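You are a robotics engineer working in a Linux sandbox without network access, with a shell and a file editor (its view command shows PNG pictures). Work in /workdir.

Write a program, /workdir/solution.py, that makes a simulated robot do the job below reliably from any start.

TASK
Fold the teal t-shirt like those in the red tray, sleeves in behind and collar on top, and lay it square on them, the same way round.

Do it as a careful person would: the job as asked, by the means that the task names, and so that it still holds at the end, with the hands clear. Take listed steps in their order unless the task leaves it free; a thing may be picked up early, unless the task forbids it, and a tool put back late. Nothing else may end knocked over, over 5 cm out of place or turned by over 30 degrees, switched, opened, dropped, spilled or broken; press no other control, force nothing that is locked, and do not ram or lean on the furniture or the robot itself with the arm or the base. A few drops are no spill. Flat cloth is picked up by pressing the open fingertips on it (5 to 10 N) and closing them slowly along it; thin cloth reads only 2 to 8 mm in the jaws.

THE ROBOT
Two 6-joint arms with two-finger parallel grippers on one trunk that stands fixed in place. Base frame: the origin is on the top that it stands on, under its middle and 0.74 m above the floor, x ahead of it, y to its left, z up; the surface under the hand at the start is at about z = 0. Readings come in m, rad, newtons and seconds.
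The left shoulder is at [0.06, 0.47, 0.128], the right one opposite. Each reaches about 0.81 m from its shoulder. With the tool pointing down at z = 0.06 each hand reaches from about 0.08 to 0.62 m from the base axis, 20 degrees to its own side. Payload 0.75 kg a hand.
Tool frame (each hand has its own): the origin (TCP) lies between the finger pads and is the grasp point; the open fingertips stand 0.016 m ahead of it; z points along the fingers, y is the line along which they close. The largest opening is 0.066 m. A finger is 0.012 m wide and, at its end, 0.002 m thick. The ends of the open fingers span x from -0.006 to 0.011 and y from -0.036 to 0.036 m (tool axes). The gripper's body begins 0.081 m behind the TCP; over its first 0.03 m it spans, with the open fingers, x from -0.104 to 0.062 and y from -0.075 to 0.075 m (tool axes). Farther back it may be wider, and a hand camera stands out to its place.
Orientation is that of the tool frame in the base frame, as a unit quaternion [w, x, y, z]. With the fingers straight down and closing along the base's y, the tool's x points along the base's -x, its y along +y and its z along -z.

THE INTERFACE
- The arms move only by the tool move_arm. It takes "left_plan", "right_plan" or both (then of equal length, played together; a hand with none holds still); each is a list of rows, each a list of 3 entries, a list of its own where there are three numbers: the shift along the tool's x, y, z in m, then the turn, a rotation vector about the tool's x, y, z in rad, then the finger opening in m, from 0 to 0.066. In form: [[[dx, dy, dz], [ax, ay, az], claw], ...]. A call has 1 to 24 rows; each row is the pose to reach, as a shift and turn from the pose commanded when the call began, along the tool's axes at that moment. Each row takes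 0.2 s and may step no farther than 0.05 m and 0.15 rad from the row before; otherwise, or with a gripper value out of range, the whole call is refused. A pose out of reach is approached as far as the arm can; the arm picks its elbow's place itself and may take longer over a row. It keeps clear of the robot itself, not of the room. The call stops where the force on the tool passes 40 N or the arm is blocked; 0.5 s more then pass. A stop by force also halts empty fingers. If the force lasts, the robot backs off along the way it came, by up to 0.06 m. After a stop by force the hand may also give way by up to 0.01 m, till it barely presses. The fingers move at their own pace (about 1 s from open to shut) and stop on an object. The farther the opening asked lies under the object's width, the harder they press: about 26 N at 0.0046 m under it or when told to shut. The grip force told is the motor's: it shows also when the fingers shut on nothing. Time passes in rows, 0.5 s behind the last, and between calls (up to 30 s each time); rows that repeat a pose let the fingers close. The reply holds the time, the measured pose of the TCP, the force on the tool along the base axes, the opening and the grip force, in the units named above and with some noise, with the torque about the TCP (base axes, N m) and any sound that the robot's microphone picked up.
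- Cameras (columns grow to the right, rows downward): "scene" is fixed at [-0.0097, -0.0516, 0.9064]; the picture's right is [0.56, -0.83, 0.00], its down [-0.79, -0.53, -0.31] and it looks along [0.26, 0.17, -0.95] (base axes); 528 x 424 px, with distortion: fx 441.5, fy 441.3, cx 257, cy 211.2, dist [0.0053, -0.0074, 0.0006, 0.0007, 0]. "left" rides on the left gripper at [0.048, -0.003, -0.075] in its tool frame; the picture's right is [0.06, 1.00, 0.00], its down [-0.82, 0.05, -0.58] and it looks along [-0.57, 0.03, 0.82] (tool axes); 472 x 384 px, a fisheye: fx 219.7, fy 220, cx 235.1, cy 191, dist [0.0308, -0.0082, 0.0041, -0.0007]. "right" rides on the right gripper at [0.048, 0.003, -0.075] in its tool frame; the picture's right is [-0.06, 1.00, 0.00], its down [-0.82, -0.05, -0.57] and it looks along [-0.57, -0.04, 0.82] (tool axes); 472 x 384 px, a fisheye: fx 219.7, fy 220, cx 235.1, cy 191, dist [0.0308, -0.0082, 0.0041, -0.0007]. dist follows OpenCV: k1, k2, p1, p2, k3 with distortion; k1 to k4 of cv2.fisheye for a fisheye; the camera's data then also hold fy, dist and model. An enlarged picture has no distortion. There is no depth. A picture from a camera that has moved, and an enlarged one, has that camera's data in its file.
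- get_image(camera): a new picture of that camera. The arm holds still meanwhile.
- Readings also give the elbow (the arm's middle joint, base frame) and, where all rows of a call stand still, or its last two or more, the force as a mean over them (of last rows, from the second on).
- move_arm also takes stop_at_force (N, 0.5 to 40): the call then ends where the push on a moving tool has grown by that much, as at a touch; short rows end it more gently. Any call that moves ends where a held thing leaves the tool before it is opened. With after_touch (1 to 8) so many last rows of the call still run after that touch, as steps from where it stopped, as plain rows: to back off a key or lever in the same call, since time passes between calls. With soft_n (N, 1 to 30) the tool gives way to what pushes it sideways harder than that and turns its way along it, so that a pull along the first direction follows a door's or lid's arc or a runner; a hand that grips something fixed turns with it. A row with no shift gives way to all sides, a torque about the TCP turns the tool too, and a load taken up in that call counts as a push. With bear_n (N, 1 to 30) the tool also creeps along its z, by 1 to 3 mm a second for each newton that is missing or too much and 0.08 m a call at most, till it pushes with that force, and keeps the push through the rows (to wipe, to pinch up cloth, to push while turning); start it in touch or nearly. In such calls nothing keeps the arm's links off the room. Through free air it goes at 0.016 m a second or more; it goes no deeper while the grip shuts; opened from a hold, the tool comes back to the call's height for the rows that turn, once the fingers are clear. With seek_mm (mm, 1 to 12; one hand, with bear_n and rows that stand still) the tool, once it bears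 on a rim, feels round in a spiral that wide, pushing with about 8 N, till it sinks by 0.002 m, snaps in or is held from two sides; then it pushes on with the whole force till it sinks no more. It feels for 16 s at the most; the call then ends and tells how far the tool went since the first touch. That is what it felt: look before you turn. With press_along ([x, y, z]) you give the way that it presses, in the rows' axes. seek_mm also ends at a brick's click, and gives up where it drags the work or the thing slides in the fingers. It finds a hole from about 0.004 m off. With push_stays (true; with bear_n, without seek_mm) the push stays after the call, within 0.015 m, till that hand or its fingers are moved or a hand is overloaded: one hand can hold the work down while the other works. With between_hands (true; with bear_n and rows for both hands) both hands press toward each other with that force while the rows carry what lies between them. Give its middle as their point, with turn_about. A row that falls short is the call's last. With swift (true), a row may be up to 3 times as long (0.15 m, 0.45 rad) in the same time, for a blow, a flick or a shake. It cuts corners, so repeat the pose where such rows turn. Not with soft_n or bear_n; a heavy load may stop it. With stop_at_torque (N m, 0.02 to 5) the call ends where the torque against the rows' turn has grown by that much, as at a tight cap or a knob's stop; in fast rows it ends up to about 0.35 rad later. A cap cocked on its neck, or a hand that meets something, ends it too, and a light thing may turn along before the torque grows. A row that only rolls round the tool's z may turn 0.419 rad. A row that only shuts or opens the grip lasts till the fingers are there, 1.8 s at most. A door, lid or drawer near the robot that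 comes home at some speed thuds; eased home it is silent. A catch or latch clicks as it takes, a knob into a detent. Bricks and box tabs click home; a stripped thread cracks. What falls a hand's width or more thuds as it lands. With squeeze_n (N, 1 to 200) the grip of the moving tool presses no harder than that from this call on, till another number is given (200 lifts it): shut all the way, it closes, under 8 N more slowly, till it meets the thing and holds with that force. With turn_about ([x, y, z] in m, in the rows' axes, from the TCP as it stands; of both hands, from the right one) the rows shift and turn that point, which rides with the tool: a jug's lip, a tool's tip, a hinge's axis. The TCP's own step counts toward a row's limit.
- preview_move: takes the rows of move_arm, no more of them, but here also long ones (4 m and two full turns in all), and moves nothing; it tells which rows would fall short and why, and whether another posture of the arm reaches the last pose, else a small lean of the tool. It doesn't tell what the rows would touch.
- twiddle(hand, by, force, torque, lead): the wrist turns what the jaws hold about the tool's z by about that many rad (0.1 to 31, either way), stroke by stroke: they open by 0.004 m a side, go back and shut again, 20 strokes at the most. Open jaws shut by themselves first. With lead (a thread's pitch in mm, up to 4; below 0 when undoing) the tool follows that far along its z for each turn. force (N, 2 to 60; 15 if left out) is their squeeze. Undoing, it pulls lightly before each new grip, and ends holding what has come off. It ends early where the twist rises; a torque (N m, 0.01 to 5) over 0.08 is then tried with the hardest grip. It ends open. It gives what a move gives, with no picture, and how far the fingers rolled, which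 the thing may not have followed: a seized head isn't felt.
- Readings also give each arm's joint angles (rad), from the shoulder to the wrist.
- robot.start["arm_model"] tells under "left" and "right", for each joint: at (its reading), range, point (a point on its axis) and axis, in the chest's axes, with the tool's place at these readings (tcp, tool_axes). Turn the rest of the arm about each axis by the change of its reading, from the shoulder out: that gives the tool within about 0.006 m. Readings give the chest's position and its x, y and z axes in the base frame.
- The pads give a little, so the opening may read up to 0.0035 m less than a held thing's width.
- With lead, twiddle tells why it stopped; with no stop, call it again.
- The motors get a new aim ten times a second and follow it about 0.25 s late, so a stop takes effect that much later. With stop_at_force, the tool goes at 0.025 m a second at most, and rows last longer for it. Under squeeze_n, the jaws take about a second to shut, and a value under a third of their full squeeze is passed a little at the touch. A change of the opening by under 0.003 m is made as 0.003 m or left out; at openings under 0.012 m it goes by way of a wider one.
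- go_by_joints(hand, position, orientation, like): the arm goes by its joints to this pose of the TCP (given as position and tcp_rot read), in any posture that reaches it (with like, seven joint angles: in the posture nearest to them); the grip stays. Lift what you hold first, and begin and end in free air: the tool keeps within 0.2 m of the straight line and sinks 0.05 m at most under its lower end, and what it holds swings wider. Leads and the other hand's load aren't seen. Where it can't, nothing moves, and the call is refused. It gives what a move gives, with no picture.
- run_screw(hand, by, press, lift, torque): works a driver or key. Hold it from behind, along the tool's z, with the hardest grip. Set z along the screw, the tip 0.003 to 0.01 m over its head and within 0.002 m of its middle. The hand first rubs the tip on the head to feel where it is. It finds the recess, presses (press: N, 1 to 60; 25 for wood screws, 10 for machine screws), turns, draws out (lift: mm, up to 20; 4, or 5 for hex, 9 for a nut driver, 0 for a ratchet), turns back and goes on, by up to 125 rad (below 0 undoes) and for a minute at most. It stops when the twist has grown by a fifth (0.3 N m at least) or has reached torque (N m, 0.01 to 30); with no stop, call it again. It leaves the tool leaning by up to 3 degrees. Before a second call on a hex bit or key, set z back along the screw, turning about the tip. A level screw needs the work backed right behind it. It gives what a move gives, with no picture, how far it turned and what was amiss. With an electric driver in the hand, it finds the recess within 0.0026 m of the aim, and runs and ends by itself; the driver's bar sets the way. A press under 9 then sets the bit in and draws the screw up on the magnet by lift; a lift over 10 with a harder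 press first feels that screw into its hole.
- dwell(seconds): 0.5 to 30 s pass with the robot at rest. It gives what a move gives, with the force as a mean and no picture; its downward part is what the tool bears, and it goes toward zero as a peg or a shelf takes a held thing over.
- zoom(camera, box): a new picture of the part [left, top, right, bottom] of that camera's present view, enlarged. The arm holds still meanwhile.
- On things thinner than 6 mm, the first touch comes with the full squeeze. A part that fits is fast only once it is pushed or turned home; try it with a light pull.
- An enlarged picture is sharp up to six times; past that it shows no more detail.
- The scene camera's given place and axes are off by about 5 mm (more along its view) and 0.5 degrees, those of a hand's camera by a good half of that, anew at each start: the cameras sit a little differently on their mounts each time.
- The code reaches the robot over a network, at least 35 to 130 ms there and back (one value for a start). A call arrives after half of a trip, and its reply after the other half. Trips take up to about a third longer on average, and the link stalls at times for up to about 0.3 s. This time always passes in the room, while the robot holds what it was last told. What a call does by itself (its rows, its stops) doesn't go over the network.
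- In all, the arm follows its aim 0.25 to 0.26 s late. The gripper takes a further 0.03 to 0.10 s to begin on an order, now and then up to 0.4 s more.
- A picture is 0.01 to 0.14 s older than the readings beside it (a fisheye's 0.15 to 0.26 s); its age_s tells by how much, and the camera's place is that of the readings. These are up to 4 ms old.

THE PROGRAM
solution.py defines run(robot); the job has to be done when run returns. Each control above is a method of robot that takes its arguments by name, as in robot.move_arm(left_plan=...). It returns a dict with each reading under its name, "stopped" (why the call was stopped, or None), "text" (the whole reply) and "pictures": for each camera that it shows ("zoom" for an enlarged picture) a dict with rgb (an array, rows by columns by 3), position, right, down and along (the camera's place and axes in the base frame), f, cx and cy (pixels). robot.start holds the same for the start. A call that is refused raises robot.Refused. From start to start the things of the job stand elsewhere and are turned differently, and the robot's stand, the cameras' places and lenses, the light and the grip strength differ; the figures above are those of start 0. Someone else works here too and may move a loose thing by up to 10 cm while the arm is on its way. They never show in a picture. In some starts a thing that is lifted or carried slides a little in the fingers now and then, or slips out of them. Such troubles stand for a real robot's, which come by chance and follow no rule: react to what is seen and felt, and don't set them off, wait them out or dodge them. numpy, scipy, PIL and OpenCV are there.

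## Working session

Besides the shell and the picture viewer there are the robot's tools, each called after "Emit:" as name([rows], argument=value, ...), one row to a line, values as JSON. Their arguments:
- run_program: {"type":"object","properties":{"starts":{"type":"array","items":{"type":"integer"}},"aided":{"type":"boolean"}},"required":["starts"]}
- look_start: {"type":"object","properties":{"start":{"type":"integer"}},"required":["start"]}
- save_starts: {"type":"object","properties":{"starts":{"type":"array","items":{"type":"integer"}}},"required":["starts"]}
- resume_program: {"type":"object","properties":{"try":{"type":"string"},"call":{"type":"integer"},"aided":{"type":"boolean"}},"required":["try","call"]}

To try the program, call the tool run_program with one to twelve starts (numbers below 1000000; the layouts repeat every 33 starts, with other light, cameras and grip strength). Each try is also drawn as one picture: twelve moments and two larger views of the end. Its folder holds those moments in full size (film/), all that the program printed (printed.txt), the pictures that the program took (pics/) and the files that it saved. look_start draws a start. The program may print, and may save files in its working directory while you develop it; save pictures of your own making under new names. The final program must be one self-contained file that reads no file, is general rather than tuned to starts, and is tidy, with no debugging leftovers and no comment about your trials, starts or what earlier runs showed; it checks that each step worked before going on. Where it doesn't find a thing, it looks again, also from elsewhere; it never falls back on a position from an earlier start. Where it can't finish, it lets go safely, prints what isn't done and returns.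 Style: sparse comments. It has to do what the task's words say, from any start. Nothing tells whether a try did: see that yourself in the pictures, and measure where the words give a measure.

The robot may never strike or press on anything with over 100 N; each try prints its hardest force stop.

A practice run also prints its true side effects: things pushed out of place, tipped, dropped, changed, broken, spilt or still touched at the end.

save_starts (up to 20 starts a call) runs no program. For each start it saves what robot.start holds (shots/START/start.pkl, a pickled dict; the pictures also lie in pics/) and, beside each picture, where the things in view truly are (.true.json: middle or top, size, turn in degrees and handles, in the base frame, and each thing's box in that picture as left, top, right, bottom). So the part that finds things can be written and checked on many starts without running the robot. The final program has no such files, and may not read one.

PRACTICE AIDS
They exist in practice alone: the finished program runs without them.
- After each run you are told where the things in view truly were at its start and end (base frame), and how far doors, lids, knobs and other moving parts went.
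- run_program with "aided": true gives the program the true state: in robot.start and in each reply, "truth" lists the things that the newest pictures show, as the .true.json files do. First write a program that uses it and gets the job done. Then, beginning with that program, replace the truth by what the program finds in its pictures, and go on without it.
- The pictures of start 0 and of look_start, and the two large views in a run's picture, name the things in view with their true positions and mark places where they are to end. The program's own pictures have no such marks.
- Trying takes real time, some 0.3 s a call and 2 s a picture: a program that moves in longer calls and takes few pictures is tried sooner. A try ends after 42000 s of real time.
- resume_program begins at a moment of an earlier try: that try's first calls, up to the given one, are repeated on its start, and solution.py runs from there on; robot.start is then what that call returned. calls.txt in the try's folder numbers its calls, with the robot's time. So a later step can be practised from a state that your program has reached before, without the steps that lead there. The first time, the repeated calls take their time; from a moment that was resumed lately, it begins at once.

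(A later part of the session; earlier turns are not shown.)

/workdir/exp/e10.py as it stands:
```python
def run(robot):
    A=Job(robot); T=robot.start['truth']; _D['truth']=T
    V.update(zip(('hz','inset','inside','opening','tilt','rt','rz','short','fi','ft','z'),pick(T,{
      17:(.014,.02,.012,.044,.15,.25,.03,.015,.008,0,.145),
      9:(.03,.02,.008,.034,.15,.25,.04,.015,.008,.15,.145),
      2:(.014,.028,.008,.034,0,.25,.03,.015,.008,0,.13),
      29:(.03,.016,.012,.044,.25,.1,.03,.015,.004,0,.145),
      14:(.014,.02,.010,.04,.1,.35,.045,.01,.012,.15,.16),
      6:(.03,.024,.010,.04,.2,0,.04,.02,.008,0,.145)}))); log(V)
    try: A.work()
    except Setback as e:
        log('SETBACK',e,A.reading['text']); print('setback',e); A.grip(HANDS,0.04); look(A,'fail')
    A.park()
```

```bash
cd /workdir && wc -l src/*.py exp/common2.py exp/e10.py && cat src/job.py
```

```text
  144 src/base0.py
   19 src/dev.py
  143 src/hands.py
  254 src/job.py
  171 src/motion.py
   76 src/tray.py
  233 src/vision.py
   15 exp/common2.py
   13 exp/e10.py
 1068 total


FOLD, HEM_FOLD = 0.09, 0.087
BITE, JAWS = 0.024, 0.032
GRAB = np.array([0.08, 0.142])
INWARD = {"left": -np.pi / 2, "right": np.pi / 2}


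def by_side(first, second, leftward=(0, 1)):
    """Deals two things, each beginning with a place, to the left and the right hand."""
    return dict(zip(HANDS, sorted((first, second), key=lambda thing: -thing[0] @ leftward)))


def nearer(p):
    return "left" if p[1] > 0 else "right"


def arc(start, end, rise, low):
    return [(at(start + (end - start) * (1 - np.cos(t)) / 2, low * t / np.pi + rise * np.sin(t)), None)
            for t in np.linspace(0, np.pi, 9)[1:]]


def over(frame, *way):
    """A way for both hands along the frame's middle line, from (up, height) or (up, height, tilt)."""
    return [(frame.point((0, up)), height, wrap(frame.turn, np.pi), sum(tilt)) for up, height, *tilt in way]


def side_edge(view, frame, side, up):
    return side * frame.local(view.edge(frame.point((0, up)), side * frame.across))[0]


def hem_edge(view, frame, across):
    return frame.local(view.edge(frame.point((across, 0.05)), -frame.up))[1]


def find_strip(view, turn):
    """The frame of the shirt with its sides turned in, from the middle of its hem."""
    strip, (_, length) = rectangle(view.outline, turn)
    return Frame(view.edge(strip.point((0, 0.06 - length / 2)), -strip.up), strip.turn)


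class Job(Hands):
    tray = home = None

    def find_tray(self):
        """Finds the tray anew, with its frame pointing to the pile's collars; gives the picture."""
        self.park()
        scene = self.picture("scene")
        spots = [(0.34, 0.3), (0.25, -0.25), (0.36, 0.0)]
        rim = rim_points(scene)
        if self.tray is not None:
            spots.insert(0, self.tray.origin)
        elif len(rim) > 60:
            spots.insert(0, cv2.minAreaRect(rim.astype(np.float32))[0])
        for spot in map(np.array, spots):
            for _ in range(2):
                self.park([hand for hand in HANDS if hand != nearer(spot)])
                frame, picture, share = fit_tray([self.peer(nearer(spot), spot, 0.35), scene])
                if frame is None:
                    break
                expected = self.tray is not None and np.linalg.norm(frame.origin - self.tray.origin) < 0.06 \
                    and abs(wrap(frame.turn - self.tray.turn, np.pi)) < 0.4
                if share > (0.25 if expected else 0.5):
                    ends = [frame, Frame(frame.origin, frame.turn + np.pi)]
                    self.tray = max(ends, key=lambda end: neckline(picture, end, PILE_TOP)[0]
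                                    if self.tray is None else end.up @ self.tray.up)
                    terr(self.tray)  #DEV
                    return picture
                spot = frame.origin
        raise Setback("the red tray was not found")

    def slide_tray(self, goal, slack=0.025):
        """Slides the tray to goal by the rim at its collar end."""
        for _ in range(9):
            picture, turn = self.find_tray(), wrap(goal.turn - self.tray.turn)
            if np.linalg.norm(goal.origin - self.tray.origin) < slack and abs(turn) < 7 * slack:
                return picture
            hand, turn = nearer(self.tray.origin), np.clip(turn + np.clip(turn / 3, -0.08, 0.08), -1.15, 1.15)
            grab = max(GRAB, GRAB * [-1, 1], key=lambda p: np.linalg.norm(self.tray.point(p) - SHOULDER[hand][:2]))
            rot = pinch_pose(hand, self.tray.point(grab), self.tray.up)
            if rot is None:
                break

            def pose(share, height, claw=None):
                frame = Frame(self.tray.origin + share * (goal.origin - self.tray.origin), self.tray.turn + share * turn)
                turned_rot = spin([0, 0, share * turn]) @ rot
                return at(frame.point(grab), height) - turned_rot @ TIP, turned_rot, claw

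            self.go({hand: [pose(0, 0.14, 0.032), pose(0, 0.09)]})
            rim = self.tray.local(rim_points(self.picture(hand))) - grab
            rim = rim[(np.abs(rim) < [0.04, 0.03]).all(axis=1), 1] - (TRAY[1] / 2 - grab[1])
            log('  rim', len(rim), np.median(rim) if len(rim) else None)  #DEV
            if len(rim) < 12 or abs(np.median(rim)) > 0.018:
                continue
            grab = grab + [0, 0.6 * np.median(rim)]
            if self.home is None:
                self.home = self.tray
            self.go({hand: [pose(0, 0.03), pose(0, 0.001)]}, step=0.03)
            self.move({hand: [(self.place(hand) + [0, 0, 0.001], None, None)]})
            self.grip([hand], 0.0)
            if self.holding([hand]):
                self.go({hand: [pose(share, 0.006) for share in (0, 0.25, 0.5, 0.75, 1)]}, step=0.025)
                self.tray = Frame(goal.origin, self.tray.turn + turn)
            self.release([hand], 0.018)
        raise Setback("the tray could not be slid into place")

    def spread(self, view, lay):
        """Lifts the heap by its two far ends, draws it taut and lays it away from the robot."""
        spots, cloth = [], GRID[view.shape]
        for end in find_ends(view):
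            inward = unit(cloth[np.linalg.norm(cloth - end, axis=1) < 0.04].mean(axis=0) - end)
            spots.append((end + 0.024 * inward, along(angle(inward) + np.pi / 2)))
        self.pinch(view, by_side(*spots), 0.04, clear=0.13, lean=0.15)
        gap, yaws = np.linalg.norm(spots[0][0] - spots[1][0]), dict.fromkeys(HANDS, 0.0)
        self.tow(gap, yaws, over(lay, (0.15, 0.2), (0.06, 0.4)))
        while gap < 0.425:
            gap += 0.04 if gap < 0.37 else 0.02
            self.tow(gap, yaws, over(lay, (0.06, 0.4)))
            if np.linalg.norm(self.aim["left"] - self.aim["right"]) \
                    - np.linalg.norm(self.place("left") - self.place("right")) > 0.019:
                break
        self.tow(gap - 0.015, yaws, over(lay, (0.055, 0.35), (0.09, 0.28), (0.17, 0.18), (0.345, 0.014)))
        self.release(HANDS, 0.04)

    def lay_by_hem(self, view, frame, way, leftward=(0, 1)):
        """Hangs the shirt by the corners of its hem and lays it down along the way."""
        outline, spots = frame.local(view.outline), []
        for side in (1, -1):
            corner = outline[np.argmax(outline @ [side, -1])]
            up = hem_edge(view, frame, corner[0] - side * 0.02) + 0.008
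            across = side_edge(view, frame, side, up + 0.02) - (0.026 - JAWS / 2)
            spots.append((frame.point((side * across, up)), frame.across))
        self.pinch(view, by_side(*spots, leftward), JAWS)
        facing, yaws = self.grasp_line()
        self.tow(2 * HALF - 0.034, yaws, [(frame.point((0, 0.14)), 0.2, facing, 0)] + way)
        self.release(HANDS)

    def flatten(self, lay, side):
        """Brings the shirt flat and face down with its hem at lay; gives the view and its frame."""
        leftward = (0, 1)
        for i in range(7):
            view = look(self, f's{i}', 0.004 if i else 0.008)
            frame, share = find_hem(view)
            log('hem', share)  #DEV
            if share < 0.7:
                self.spread(view, lay)
                continue
            whole = fit(view, frame, np.r_[HEM_PART, TOP_PART])
            flat = np.percentile(misfit(view, whole, TOP_PART), 70) < 0.012 and abs(wrap(whole.turn - lay.turn)) < 0.25
            sun = view.layer(lambda picture: colours(picture)["yellow"])[view.depth > 0.03].sum() * CELL ** 2
            log('flat', np.percentile(misfit(view, whole, TOP_PART), 70), 'sun', sun, whole.origin, whole.turn)  #DEV
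            if flat and sun > 0.0004:
                self.lay_by_hem(view, frame, [(np.array([0.31, -side * y]), z, side * np.pi / 2, 0) for y, z in (
                    (0.05, 0.475), (0.19, 0.44), (0.19, 0.3), (0.11, 0.14), (0.02, 0.04), (-0.04, 0.008))])
                leftward = (side, 0)
            elif flat and np.linalg.norm(whole.origin - lay.origin) < 0.04:
                return view, whole
            else:
                self.lay_by_hem(view, frame, over(lay, (0.3, 0.475), (0.44, 0.445), (0.4, 0.345), (0.24, 0.155),
                                                  (0.08, 0.035), (0.008, 0.008)), leftward)
                leftward = (0, 1)
        raise Setback("the shirt could not be laid flat")

    def fold_side(self, view, frame, side):
        """Turns one side over by its sleeve and its corner of the hem."""
        near, far = HANDS[::side]
        sleeve, corner = side_edge(view, frame, side, 0.29), side_edge(view, frame, side, 0.03) - 0.015
        low = hem_edge(view, frame, side * corner) + 0.026 - JAWS / 2
        spots = {near: (frame.point((side * (sleeve - BITE + JAWS / 2), 0.29)), frame.across),
                 far: (frame.point((side * corner, low)), frame.up)}
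        ends = {near: frame.point((side * (2 * FOLD - sleeve + BITE + 0.012), 0.29)),
                far: frame.point((side * (2 * HEM_FOLD - corner + 0.016), low))}
        offsets = self.pinch(view, spots, JAWS)
        self.carry({hand: arc(self.tip(hand)[:2], ends[hand] + offsets[hand],
                              0.3 * np.linalg.norm(ends[hand] - spots[hand][0]), 0.014 if hand == near else V['hz'])
                    for hand in HANDS}, step=0.035)
        self.release(HANDS, 0.024)

    def draw_nearer(self, view, strip):
        """Draws the strip by its hem until the shoulders are well on the table."""
        hem = strip.point((0, 0))
        hand = nearer(hem)
        self.pinch(view, {hand: (hem + 0.012 * strip.up, strip.up)}, 0.036, lean=0.35)
        self.carry({hand: [(at(self.tip(hand)[:2] - (hem[0] - 0.078) * share * strip.up, 0.012), None)
                           for share in (0.1, 1)]}, step=0.025)
        self.release([hand])

    def fold_down(self, view, strip):
        """Lifts the shoulders, which draws the strip back out, and lays them on the hem."""
        spots, lean = [], 0.42
        for side in (1, -1):
            across = side * np.clip(side_edge(view, strip, side, 0.38) - V['inset'], 0.064, 0.085)
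            spots.append((view.edge(strip.point((across, 0.35)), strip.up) - V['inside'] * strip.up, strip.up))
        offsets = self.pinch(view, by_side(*spots), V['opening'], lean=lean, tilt=V['tilt'] * at(strip.across, 0))
        gap = np.linalg.norm(spots[0][0] + offsets["left"] - spots[1][0] - offsets["right"]) + 0.002
        middle = np.mean([spot for spot, _ in spots], axis=0)
        line = Frame(strip.point((strip.local(middle)[0], 0)) + np.mean(list(offsets.values()), axis=0), strip.turn)
        top = strip.local(middle)[1]
        self.tow(gap, INWARD, over(line, (top + 0.005, 0.05, V['tilt']), (top + 0.025, 0.14, 0)), lean, step=0.035)
        lifted = View(self.picture("scene"))
        hem = np.median([hem_edge(lifted, Frame(strip.point((0, 0.08)), strip.turn), across) for across in (-0.04, -0.02, 0, 0.02, 0.04)]) + 0.08
        log('drag', hem, 'top', top, 'gap', gap)  #DEV
        if not 0.035 < hem < 0.11:
            hem = 0.07
        end = hem - V['short']
        self.tow(gap, INWARD, over(line, (end + 0.21, 0.15), (end + 0.11, 0.125), (end + 0.03, 0.068, -V['rt']), (end, V['rz'], -V['rt'])), lean, step=0.04)
        for hand in HANDS: shot(self, hand, 'down')  #DEV
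        self.release(HANDS, 0.03)

    def lay_on_pile(self, view, frame):
        """Draws the bundle onto the pile by its fold; its open end trails all the way, which keeps it shut."""
        bundle, (width, length) = rectangle(view.outline, frame.turn)
        log('bundle', bundle.origin, np.degrees(bundle.turn), width, length)  #DEV
        lean = 0.42
        spots = [(view.edge(bundle.point((across, 0)), bundle.up) - V['fi'] * bundle.up, bundle.up) for across in (0.068, -0.068)]
        offsets = self.pinch(view, by_side(*spots), 0.04, lean=lean, tilt=V['ft'] * at(bundle.across, 0))
        gap = np.linalg.norm(spots[0][0] + offsets["left"] - spots[1][0] - offsets["right"]) + 0.002
        bend = 0.21 - V['z'] - length / 2
        self.tow(gap, INWARD, over(bundle, (length / 2 - 0.03, 0.07), (bend, V['z'])) + over(self.tray, (0.17, V['z'])), lean, step=0.035)
        shot(self, 'scene', 'air')  #DEV
        self.tow(gap, INWARD, over(self.tray, (0.08, 0.145), (-0.02, 0.115), (-0.075, 0.085), (-0.098, PILE_TOP + 0.024)), lean, step=0.03)
        for hand in HANDS: shot(self, hand, 'laid')  #DEV
        self.release(HANDS, 0.03)

    def inspect(self, picture):
        view = View(picture, PILE_TOP + 0.012)
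        shirt, size = rectangle(view.outline, self.tray.turn)
        log('INSPECT', self.tray.local(shirt.origin), np.degrees(wrap(shirt.turn - self.tray.turn)).round(1), size,
            beyond(self.tray, PILE, view.outline).max().round(3), neckline(picture, self.tray, PILE_TOP + 0.02), len(view.cut), truth())
        final(self)

    def work(self):
        self.find_tray()
        side = 1 if self.tray.origin[1] > 0 else -1
        lay = Frame((0.11, -side * 0.085), 0)
        room = (side * self.tray.point(TRAY / 2 * [[1, 1], [1, -1], [-1, 1], [-1, -1]])[:, 1]).min()
        if room < 0.165 or self.tray.up[0] > -0.7:
            self.slide_tray(Frame((np.clip(self.tray.origin[0], 0.33, 0.38), side * 0.35), np.pi), 0.035)
        view, frame = self.flatten(lay, side)
        for s in (1, -1):
            self.fold_side(view, frame, s)
            view = look(self, f'f{s}', 0.006)
            if s == 1:
                old, frame = frame, fit(view, frame, np.r_[HEM_PART[HEM_PART[:, 0] < 0], TOP_PART[TOP_PART[:, 0] < 0.05]])
                log('  moved', old.local(frame.point([(0, 0), (0, 0.4)])).ravel())
            log('  edges', s, np.array([side_edge(view, frame, s, up) for up in (0.025, 0.1, 0.2, 0.29, 0.37)]))
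        self.draw_nearer(view, find_strip(view, frame.turn))
        view = look(self, 'near', 0.006)
        self.fold_down(view, find_strip(view, frame.turn))
        edge = (side * look(self, 'folded', 0.012).outline[:, 1]).max()
        self.slide_tray(Frame((0.365, side * (edge + 0.175)), np.pi))
        self.lay_on_pile(look(self, 'bundle', 0.012), frame)
        self.inspect(self.find_tray())
        self.inspect(self.slide_tray(self.home))
```

```bash
cd /workdir && cat src/motion.py src/dev.py src/hands.py
```

```text
import numpy as np
import cv2
from scipy import ndimage
from scipy.optimize import least_squares, minimize
from scipy.spatial.transform import Rotation, Slerp

HANDS = ("left", "right")
SHOULDER = {"left": np.array([0.06, 0.47, 0.128]), "right": np.array([0.06, -0.47, 0.128])}
UPPER_ARM, FOREARM, HAND = 0.306, 0.3, 0.2
TIP = np.array([0.004, 0, 0.016])
SQUEEZE = 15


def at(p, z):
    return np.array([p[0], p[1], z], float)


def unit(v):
    return np.asarray(v, float) / max(np.linalg.norm(v), 1e-9)


def angle(v):
    return np.arctan2(v[1], v[0])


def along(a):
    return np.array([np.cos(a), np.sin(a)])


def wrap(a, period=2 * np.pi):
    return (a + period / 2) % period - period / 2


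def heading(hand, p):
    return angle(np.asarray(p)[:2] - SHOULDER[hand][:2])


def spin(axis):
    return Rotation.from_rotvec(axis).as_matrix()


def upright(yaw, lean=0.0):
    """Fingers down and closing across yaw; lean tips them toward yaw."""
    return Rotation.from_euler("ZY", [yaw, np.pi - lean]).as_matrix()


def stiffness(hand, p):
    """Newtons that the arm presses down with at p for each metre that it is held back."""
    return np.clip(150 / np.sum((p[:2] - SHOULDER[hand][:2]) ** 2), 800, 3000)


def in_reach(hand, p, fingers):
    """Whether the arm gets to p with the fingers pointing along each row of fingers."""
    wrist = p - HAND * fingers - SHOULDER[hand]
    flat, far = np.hypot(wrist[:, 0], wrist[:, 1]), np.linalg.norm(wrist, axis=1)
    rise = np.arctan2(wrist[:, 2], flat) + np.arccos(np.clip(
        (UPPER_ARM ** 2 + far ** 2 - FOREARM ** 2) / (2 * UPPER_ARM * far), -1, 1))
    elbow = UPPER_ARM * np.c_[wrist[:, :2] * (np.cos(rise) / flat)[:, None], np.sin(rise)]
    bend = np.sum((wrist - elbow) * fingers, axis=1) / FOREARM
    return (far < 0.585) & (far > 0.16) & (bend > np.cos(1.95))


def reaching(hand, p, rot):
    """rot, tipped away from the shoulder as little as is needed to get to p."""
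    if in_reach(hand, p, rot[None, :, 2])[0]:
        return rot
    side = at(along(heading(hand, p) - np.pi / 2), 0)
    turns = Rotation.from_rotvec(np.arange(0, 1.9, 0.01)[:, None] * side)
    fingers = turns.apply(rot[:, 2])
    good = in_reach(hand, p, fingers)
    best = np.argmax(good) if good.any() else np.argmax(fingers @ (p - SHOULDER[hand]))
    return turns[int(best)].as_matrix() @ rot


def pinch_pose(hand, xy, closing, least_lean=0.0, tilt=(0, 0, 0)):
    """The orientation nearest to the wanted closing line that sets both fingertips down at xy."""
    ahead = heading(hand, xy)
    off = wrap(angle(closing) - np.pi / 2 - ahead, np.pi)
    leans = np.arange(least_lean, 0.8, 0.02)
    for share in np.linspace(1, 0, 11):
        yaw = ahead + off * share
        fingers = np.c_[np.sin(leans)[:, None] * along(yaw), -np.cos(leans)] @ spin(tilt).T
        good = in_reach(hand, at(xy, 0.04), fingers) & (leans < max(0.8 - 0.25 * share, least_lean + 0.2))
        if good.any():
            return spin(tilt) @ upright(yaw, leans[np.argmax(good)])
    return None


class Arms:
    def __init__(self, robot):
        self.robot, self.reading = robot, robot.start
        self.aim, self.rot, self.claw, self.astray = {}, {}, {}, set()
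        for hand in HANDS:
            self.resync(hand)
            self.claw[hand] = min(self.width(hand), 0.066)

    def place(self, hand):
        return np.array(self.reading[hand + "_position"])

    def facing(self, hand):
        return Rotation.from_quat(np.roll(self.reading[hand + "_tcp_rot"], -1)).as_matrix()

    def width(self, hand):
        return self.reading[hand + "_grip_width"]

    def force(self, hand):
        return np.array(self.reading[hand + "_force"])

    def resync(self, hand):
        self.aim[hand], self.rot[hand] = self.place(hand), self.facing(hand)

    def play(self, rows, **options):
        """Runs rows of (place, orientation, opening) for each hand; False if they were cut short."""
        for first in range(0, len(next(iter(rows.values()))), 24):
            part = {hand: rows[hand][first:first + 24] for hand in rows}
            plans = {hand + "_plan": [[(self.rot[hand].T @ (p - self.aim[hand])).tolist(),
                                       Rotation.from_matrix(self.rot[hand].T @ rot).as_rotvec().tolist(),
                                       float(claw)] for p, rot, claw in part[hand]] for hand in part}
            self.reading = self.robot.move_arm(**plans, **options)
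            for hand in part:
                self.aim[hand], self.rot[hand], self.claw[hand] = part[hand][-1]
            log_move(self, part)  #DEV
            self.astray |= {hand for hand in part if np.linalg.norm(self.place(hand) - self.aim[hand]) > 0.04
                            or Rotation.from_matrix(self.facing(hand) @ self.rot[hand].T).magnitude() > 0.14}
            if self.reading["stopped"] or self.astray & set(part):
                for hand in part:
                    self.resync(hand)
                return False
        return True

    def reset(self, hand, place, rot):
        """Goes to the pose with the elbow up and the wrist bent down."""
        like = [-heading(hand, place), -0.55, 0, 2.18, 0, 1.52, -heading(hand, place)]
        self.reading = self.robot.go_by_joints(hand=hand, position=list(place), like=like,
                                               orientation=np.roll(Rotation.from_matrix(rot).as_quat(), 1).tolist())
        self.aim[hand], self.rot[hand] = np.array(place), rot
        self.astray.discard(hand)
        log_move(self, {hand: [0]}); log('   RESET', self.reading['text'][:300])  #DEV
        if self.reading["stopped"]:
            self.resync(hand)

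    def route(self, ways, step=0.047):
        """Rows through each hand's waypoints (place, orientation, opening); None keeps an entry."""
        count = max(len(way) for way in ways.values())
        dense, cost = {}, np.full(6 * count, 1e-6)
        for hand, way in ways.items():
            last = (self.aim[hand], self.rot[hand], self.claw[hand])
            poses = [last]
            for point in list(way) + [(None, None, None)] * (count - len(way)):
                p, rot, claw = (old if new is None else new for old, new in zip(last, point))
                p, turn = np.asarray(p, float), Rotation.from_matrix(last[1].T @ rot).as_rotvec()
                for t in np.arange(1, 7) / 6:
                    q = last[0] + (p - last[0]) * t
                    poses.append((q, reaching(hand, q, last[1] @ spin(turn * t)), claw))
                last = (p, rot, claw)
            places, rots = np.array([p[0] for p in poses]), Rotation.from_matrix([p[1] for p in poses])
            cost = np.maximum.reduce([cost, np.linalg.norm(np.diff(places, axis=0), axis=1) / step,
                                      (rots[:-1].inv() * rots[1:]).magnitude() / max(0.145, 3 * step)])
            dense[hand] = places, rots, [p[2] for p in poses]
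        clock = np.r_[0, np.cumsum(cost)]
        ticks = np.linspace(0, clock[-1], int(np.ceil(clock[-1])) + 1)[1:]
        return {hand: list(zip(np.stack([np.interp(ticks, clock, c) for c in places.T], axis=1),
                               Slerp(clock, rots)(ticks).as_matrix(),
                               [claws[i] for i in np.searchsorted(clock, ticks)]))
                for hand, (places, rots, claws) in dense.items()}

    def move(self, ways, step=0.047, **options):
        return self.play(self.route(ways, step), **options)

    def grip(self, hands, claw):
        return self.play({hand: [(self.aim[hand], self.rot[hand], claw)] for hand in hands}, squeeze_n=SQUEEZE)
import time as _time, pickle as _pickle, builtins as _builtins
_D={'f':None,'n':0,'t0':_time.time(),'truth':None}
def log(*a):
    if _D['f'] is None: _D['f']=open('log.txt','w')
    with np.printoptions(precision=3,suppress=True,linewidth=200): _builtins.print(*a,file=_D['f'],flush=True)
def log_move(s,part):
    L=s.reading; _D['calls']=_D.get('calls',0)+1
    log(f"  mv{_D['calls']} t={L['time_s']} w={_time.time()-_D['t0']:.0f} n={len(next(iter(part.values())))}",L['stopped'] or '',
        *[f"| {h[0]} {np.round(s.place(h),3).tolist()} e{np.round(1000*(s.place(h)-s.aim[h])).astype(int).tolist()} r{np.degrees(Rotation.from_matrix(s.facing(h)@s.rot[h].T).magnitude()):.0f} F{np.round(s.force(h)).astype(int).tolist()} g{1000*s.width(h):.1f}/{L[h+'_grip_force']:.0f}" for h in part])
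    if L['stopped'] or any(np.linalg.norm(s.place(h)-s.aim[h])>0.022 for h in part): log('   TEXT',L['text'].split('time_s')[0][:400],L['text'][-300:].replace(chr(10),' '))
def keep(arms,r,name):
    _D['n']+=1; _D['calls']=_D.get('calls',0)+1; _D['truth']=r.get('truth')
    r=dict(r); r['pictures']={k:{a:b for a,b in p.items() if a!='masks'} for k,p in r['pictures'].items()}; r['readings']={k:v for k,v in arms.reading.items() if k not in('pictures','truth','text')}
    _pickle.dump(r,open(f"r{_D['n']:03d}_{name}.pkl",'wb'))
    log(f"  pic{_D['n']} call{_D['calls']} {name}")
def shot(arms,cam,name=None,box=None):
    r=arms.robot.get_image(camera=cam) if box is None else arms.robot.zoom(camera=cam,box=[int(x) for x in box])
    keep(arms,r,name or cam); return r['pictures'][cam if box is None else 'zoom']
def truth(name='teal'): return ([t for t in _D['truth'] or [] if name in t['name']]+[None])[0]


SIDE = {"left": 1, "right": -1}
PARK = {"left": (0.25, 0.48, 0.2), "right": (0.25, -0.52, 0.2)}


class Setback(Exception):
    pass


class Hands(Arms):
    def picture(self, camera):
        reply = self.robot.get_image(camera=camera)
        picture = dict(reply["pictures"][camera])
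        if camera in HANDS:
            picture["opening"] = self.width(camera)
        keep(self, dict(reply, pictures={camera: picture}), camera)  #DEV
        return picture

    def go(self, ways, step=0.047):
        if not self.move(ways, step):
            raise Setback("an arm was stopped on its way")

    def rise(self, hand, height):
        return at(self.aim[hand], max(self.aim[hand][2], height)), None, None

    def park(self, hands=HANDS):
        for hand in self.astray & set(hands):
            self.astray.discard(hand)
            self.move({hand: [self.rise(hand, 0.22)]})
            self.reset(hand, PARK[hand], upright(0))
        away = [hand for hand in hands if np.linalg.norm(self.aim[hand] - PARK[hand]) > 0.02]
        if away:
            self.move({hand: [self.rise(hand, 0.13), (PARK[hand], upright(0), None)] for hand in away})

    def peer(self, hand, spot, height=0.3):
        """A picture from the hand's camera, looking down on spot past the fingers."""
        yaw = heading(hand, spot)
        place = at(spot - 0.01 * along(yaw), height)
        rot = reaching(hand, place, upright(yaw))
        place[:2] -= height * rot[:2, 2] / -rot[2, 2] * 0.6
        self.go({hand: [self.rise(hand, 0.15), (place, upright(yaw), 0.066)]})
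        return self.picture(hand)

    def survey(self, height=0.004):
        self.park()
        view = View(self.picture("scene"), height)
        for _ in range(3):
            if len(view.cut) < 8:
                break
            spot = view.cut[np.argmin(np.linalg.norm(view.cut - view.cut.mean(axis=0), axis=1))]
            spot = spot + 0.03 * unit(spot - GRID[view.shape].mean(axis=0))
            hand = "left" if spot[1] > 0 else "right"
            self.park([other for other in HANDS if other != hand])
            view.add(self.peer(hand, spot))
        return view

    def pinch(self, view, spots, opening, floor=0.0, clear=0.08, lean=0.0, skew=0.0, tilt=(0, 0, 0)):
        """Pinches the cloth at each hand's (spot, closing line); gives how far from the spots the tips got."""
        rots = {hand: pinch_pose(hand, *spots[hand], lean - SIDE[hand] * skew, tilt) for hand in spots}
        if any(rot is None for rot in rots.values()):
            raise Setback("the cloth is out of reach")
        self.park([hand for hand in HANDS if hand not in spots])
        tips = {hand: spots[hand][0] for hand in spots}

        def tcp(hand, height):
            return at(tips[hand], floor + height) - rots[hand] @ TIP

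        def press(hands):
            give = {hand: min(0.008, 10 / stiffness(hand, tips[hand])) for hand in hands}
            self.move({hand: [(tcp(hand, 0.012), None, None), (tcp(hand, 0.003 - give[hand]), None, None)]
                       for hand in hands}, step=0.015)
            excess = {hand: self.place(hand)[2] - self.aim[hand][2] - give[hand] for hand in hands}
            amiss = [hand for hand in hands if not -0.0015 < excess[hand] < 8 / stiffness(hand, tips[hand])]
            if amiss:
                self.move({hand: [(self.aim[hand] + [0, 0, excess[hand] - 0.001], None, None)] for hand in amiss})
            self.grip(hands, 0.0)

        self.go({hand: [self.rise(hand, floor + clear + 0.02), (tcp(hand, clear), rots[hand], opening),
                        (tcp(hand, 0.022 + 2 * (view.height - floor)), None, None)] for hand in spots})
        for hand in spots:
            shift, agreement = shift_to_match(view.sign, self.picture(hand), tips[hand], view.height, 0.022, 0.036)
            log('  aim', hand, tips[hand], shift, round(float(agreement), 2))  #DEV
            if agreement < 0.55:
                raise Setback("the cloth is not where it was seen")
            # The soft joints trail sideways as they did on the way, and give outward under the press.
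            out, lag = along(heading(hand, tips[hand])), (self.place(hand) - self.aim[hand])[:2]
            tips[hand] = tips[hand] + shift - 0.6 * (lag - out * (lag @ out)) - 0.004 * out
        press(spots)
        empty = [hand for hand in spots if not self.holding([hand])]
        if empty:
            self.move({hand: [(tcp(hand, 0.02), rots[hand], None)] for hand in empty})
            self.grip(empty, min(opening + 0.008, 0.066))
            for hand in empty:
                around = GRID[view.shape] - spots[hand][0]
                tips[hand] = tips[hand] + 0.008 * unit(around[np.linalg.norm(around, axis=1) < 0.035].sum(axis=0))
            press(empty)
        for hand in spots: shot(self, hand, 'shut')  #DEV
        if not self.holding(spots):
            raise Setback("the fingers shut on nothing")
        return {hand: self.place(hand)[:2] + (rots[hand] @ TIP)[:2] - spots[hand][0] for hand in spots}

    def holding(self, hands):
        return all(self.width(hand) > 0.0008 and self.reading[hand + "_grip_force"] > 4 for hand in hands)

    def tip(self, hand):
        return self.aim[hand] + self.rot[hand] @ TIP

    def carry(self, ways, step=0.047):
        """Moves the fingertips through (place, orientation) with the cloth in them."""
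        rows = {}
        for hand, way in ways.items():
            rot, rows[hand] = self.rot[hand], []
            for place, turn in way:
                rot = rot if turn is None else turn
                rows[hand].append((place - reaching(hand, place - rot @ TIP, rot) @ TIP, rot, None))
        self.go(rows, step)
        if not self.holding(ways):
            raise Setback("the cloth slipped")

    def grasp_line(self):
        """The direction in which the two hands' line faces, and each hand's yaw against it."""
        facing = angle(self.tip("left") - self.tip("right")) - np.pi / 2
        return wrap(facing), {hand: angle(self.rot[hand][:, 1]) - np.pi / 2 - facing for hand in HANDS}

    def tow(self, gap, yaws, way, lean=0.0, step=0.047):
        """Carries the cloth with the hands a gap apart through (middle, height, facing, tilt)."""
        ways = {hand: [] for hand in HANDS}
        for hand in HANDS:
            ahead = heading(hand, self.aim[hand])
            yaw = ahead + wrap(self.grasp_line()[0] + yaws[hand] - ahead) - self.grasp_line()[0]
            for middle, height, facing, tilt in way:
                across = along(facing + np.pi / 2)
                place = middle + SIDE[hand] * gap / 2 * across
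                ahead = heading(hand, place)
                rot = upright(np.clip(facing + yaw, ahead - 2.3, ahead + 2.3), lean)
                ways[hand].append((at(place, height), spin(tilt * at(across, 0)) @ rot))
        self.carry(ways, step)

    def release(self, hands, opening=0.024):
        """Opens the fingers and draws them out of the cloth."""
        self.grip(hands, opening)
        self.move({hand: [(self.aim[hand] - 0.04 * self.rot[hand][:, 2], None, None)] for hand in hands}, step=0.025)
```

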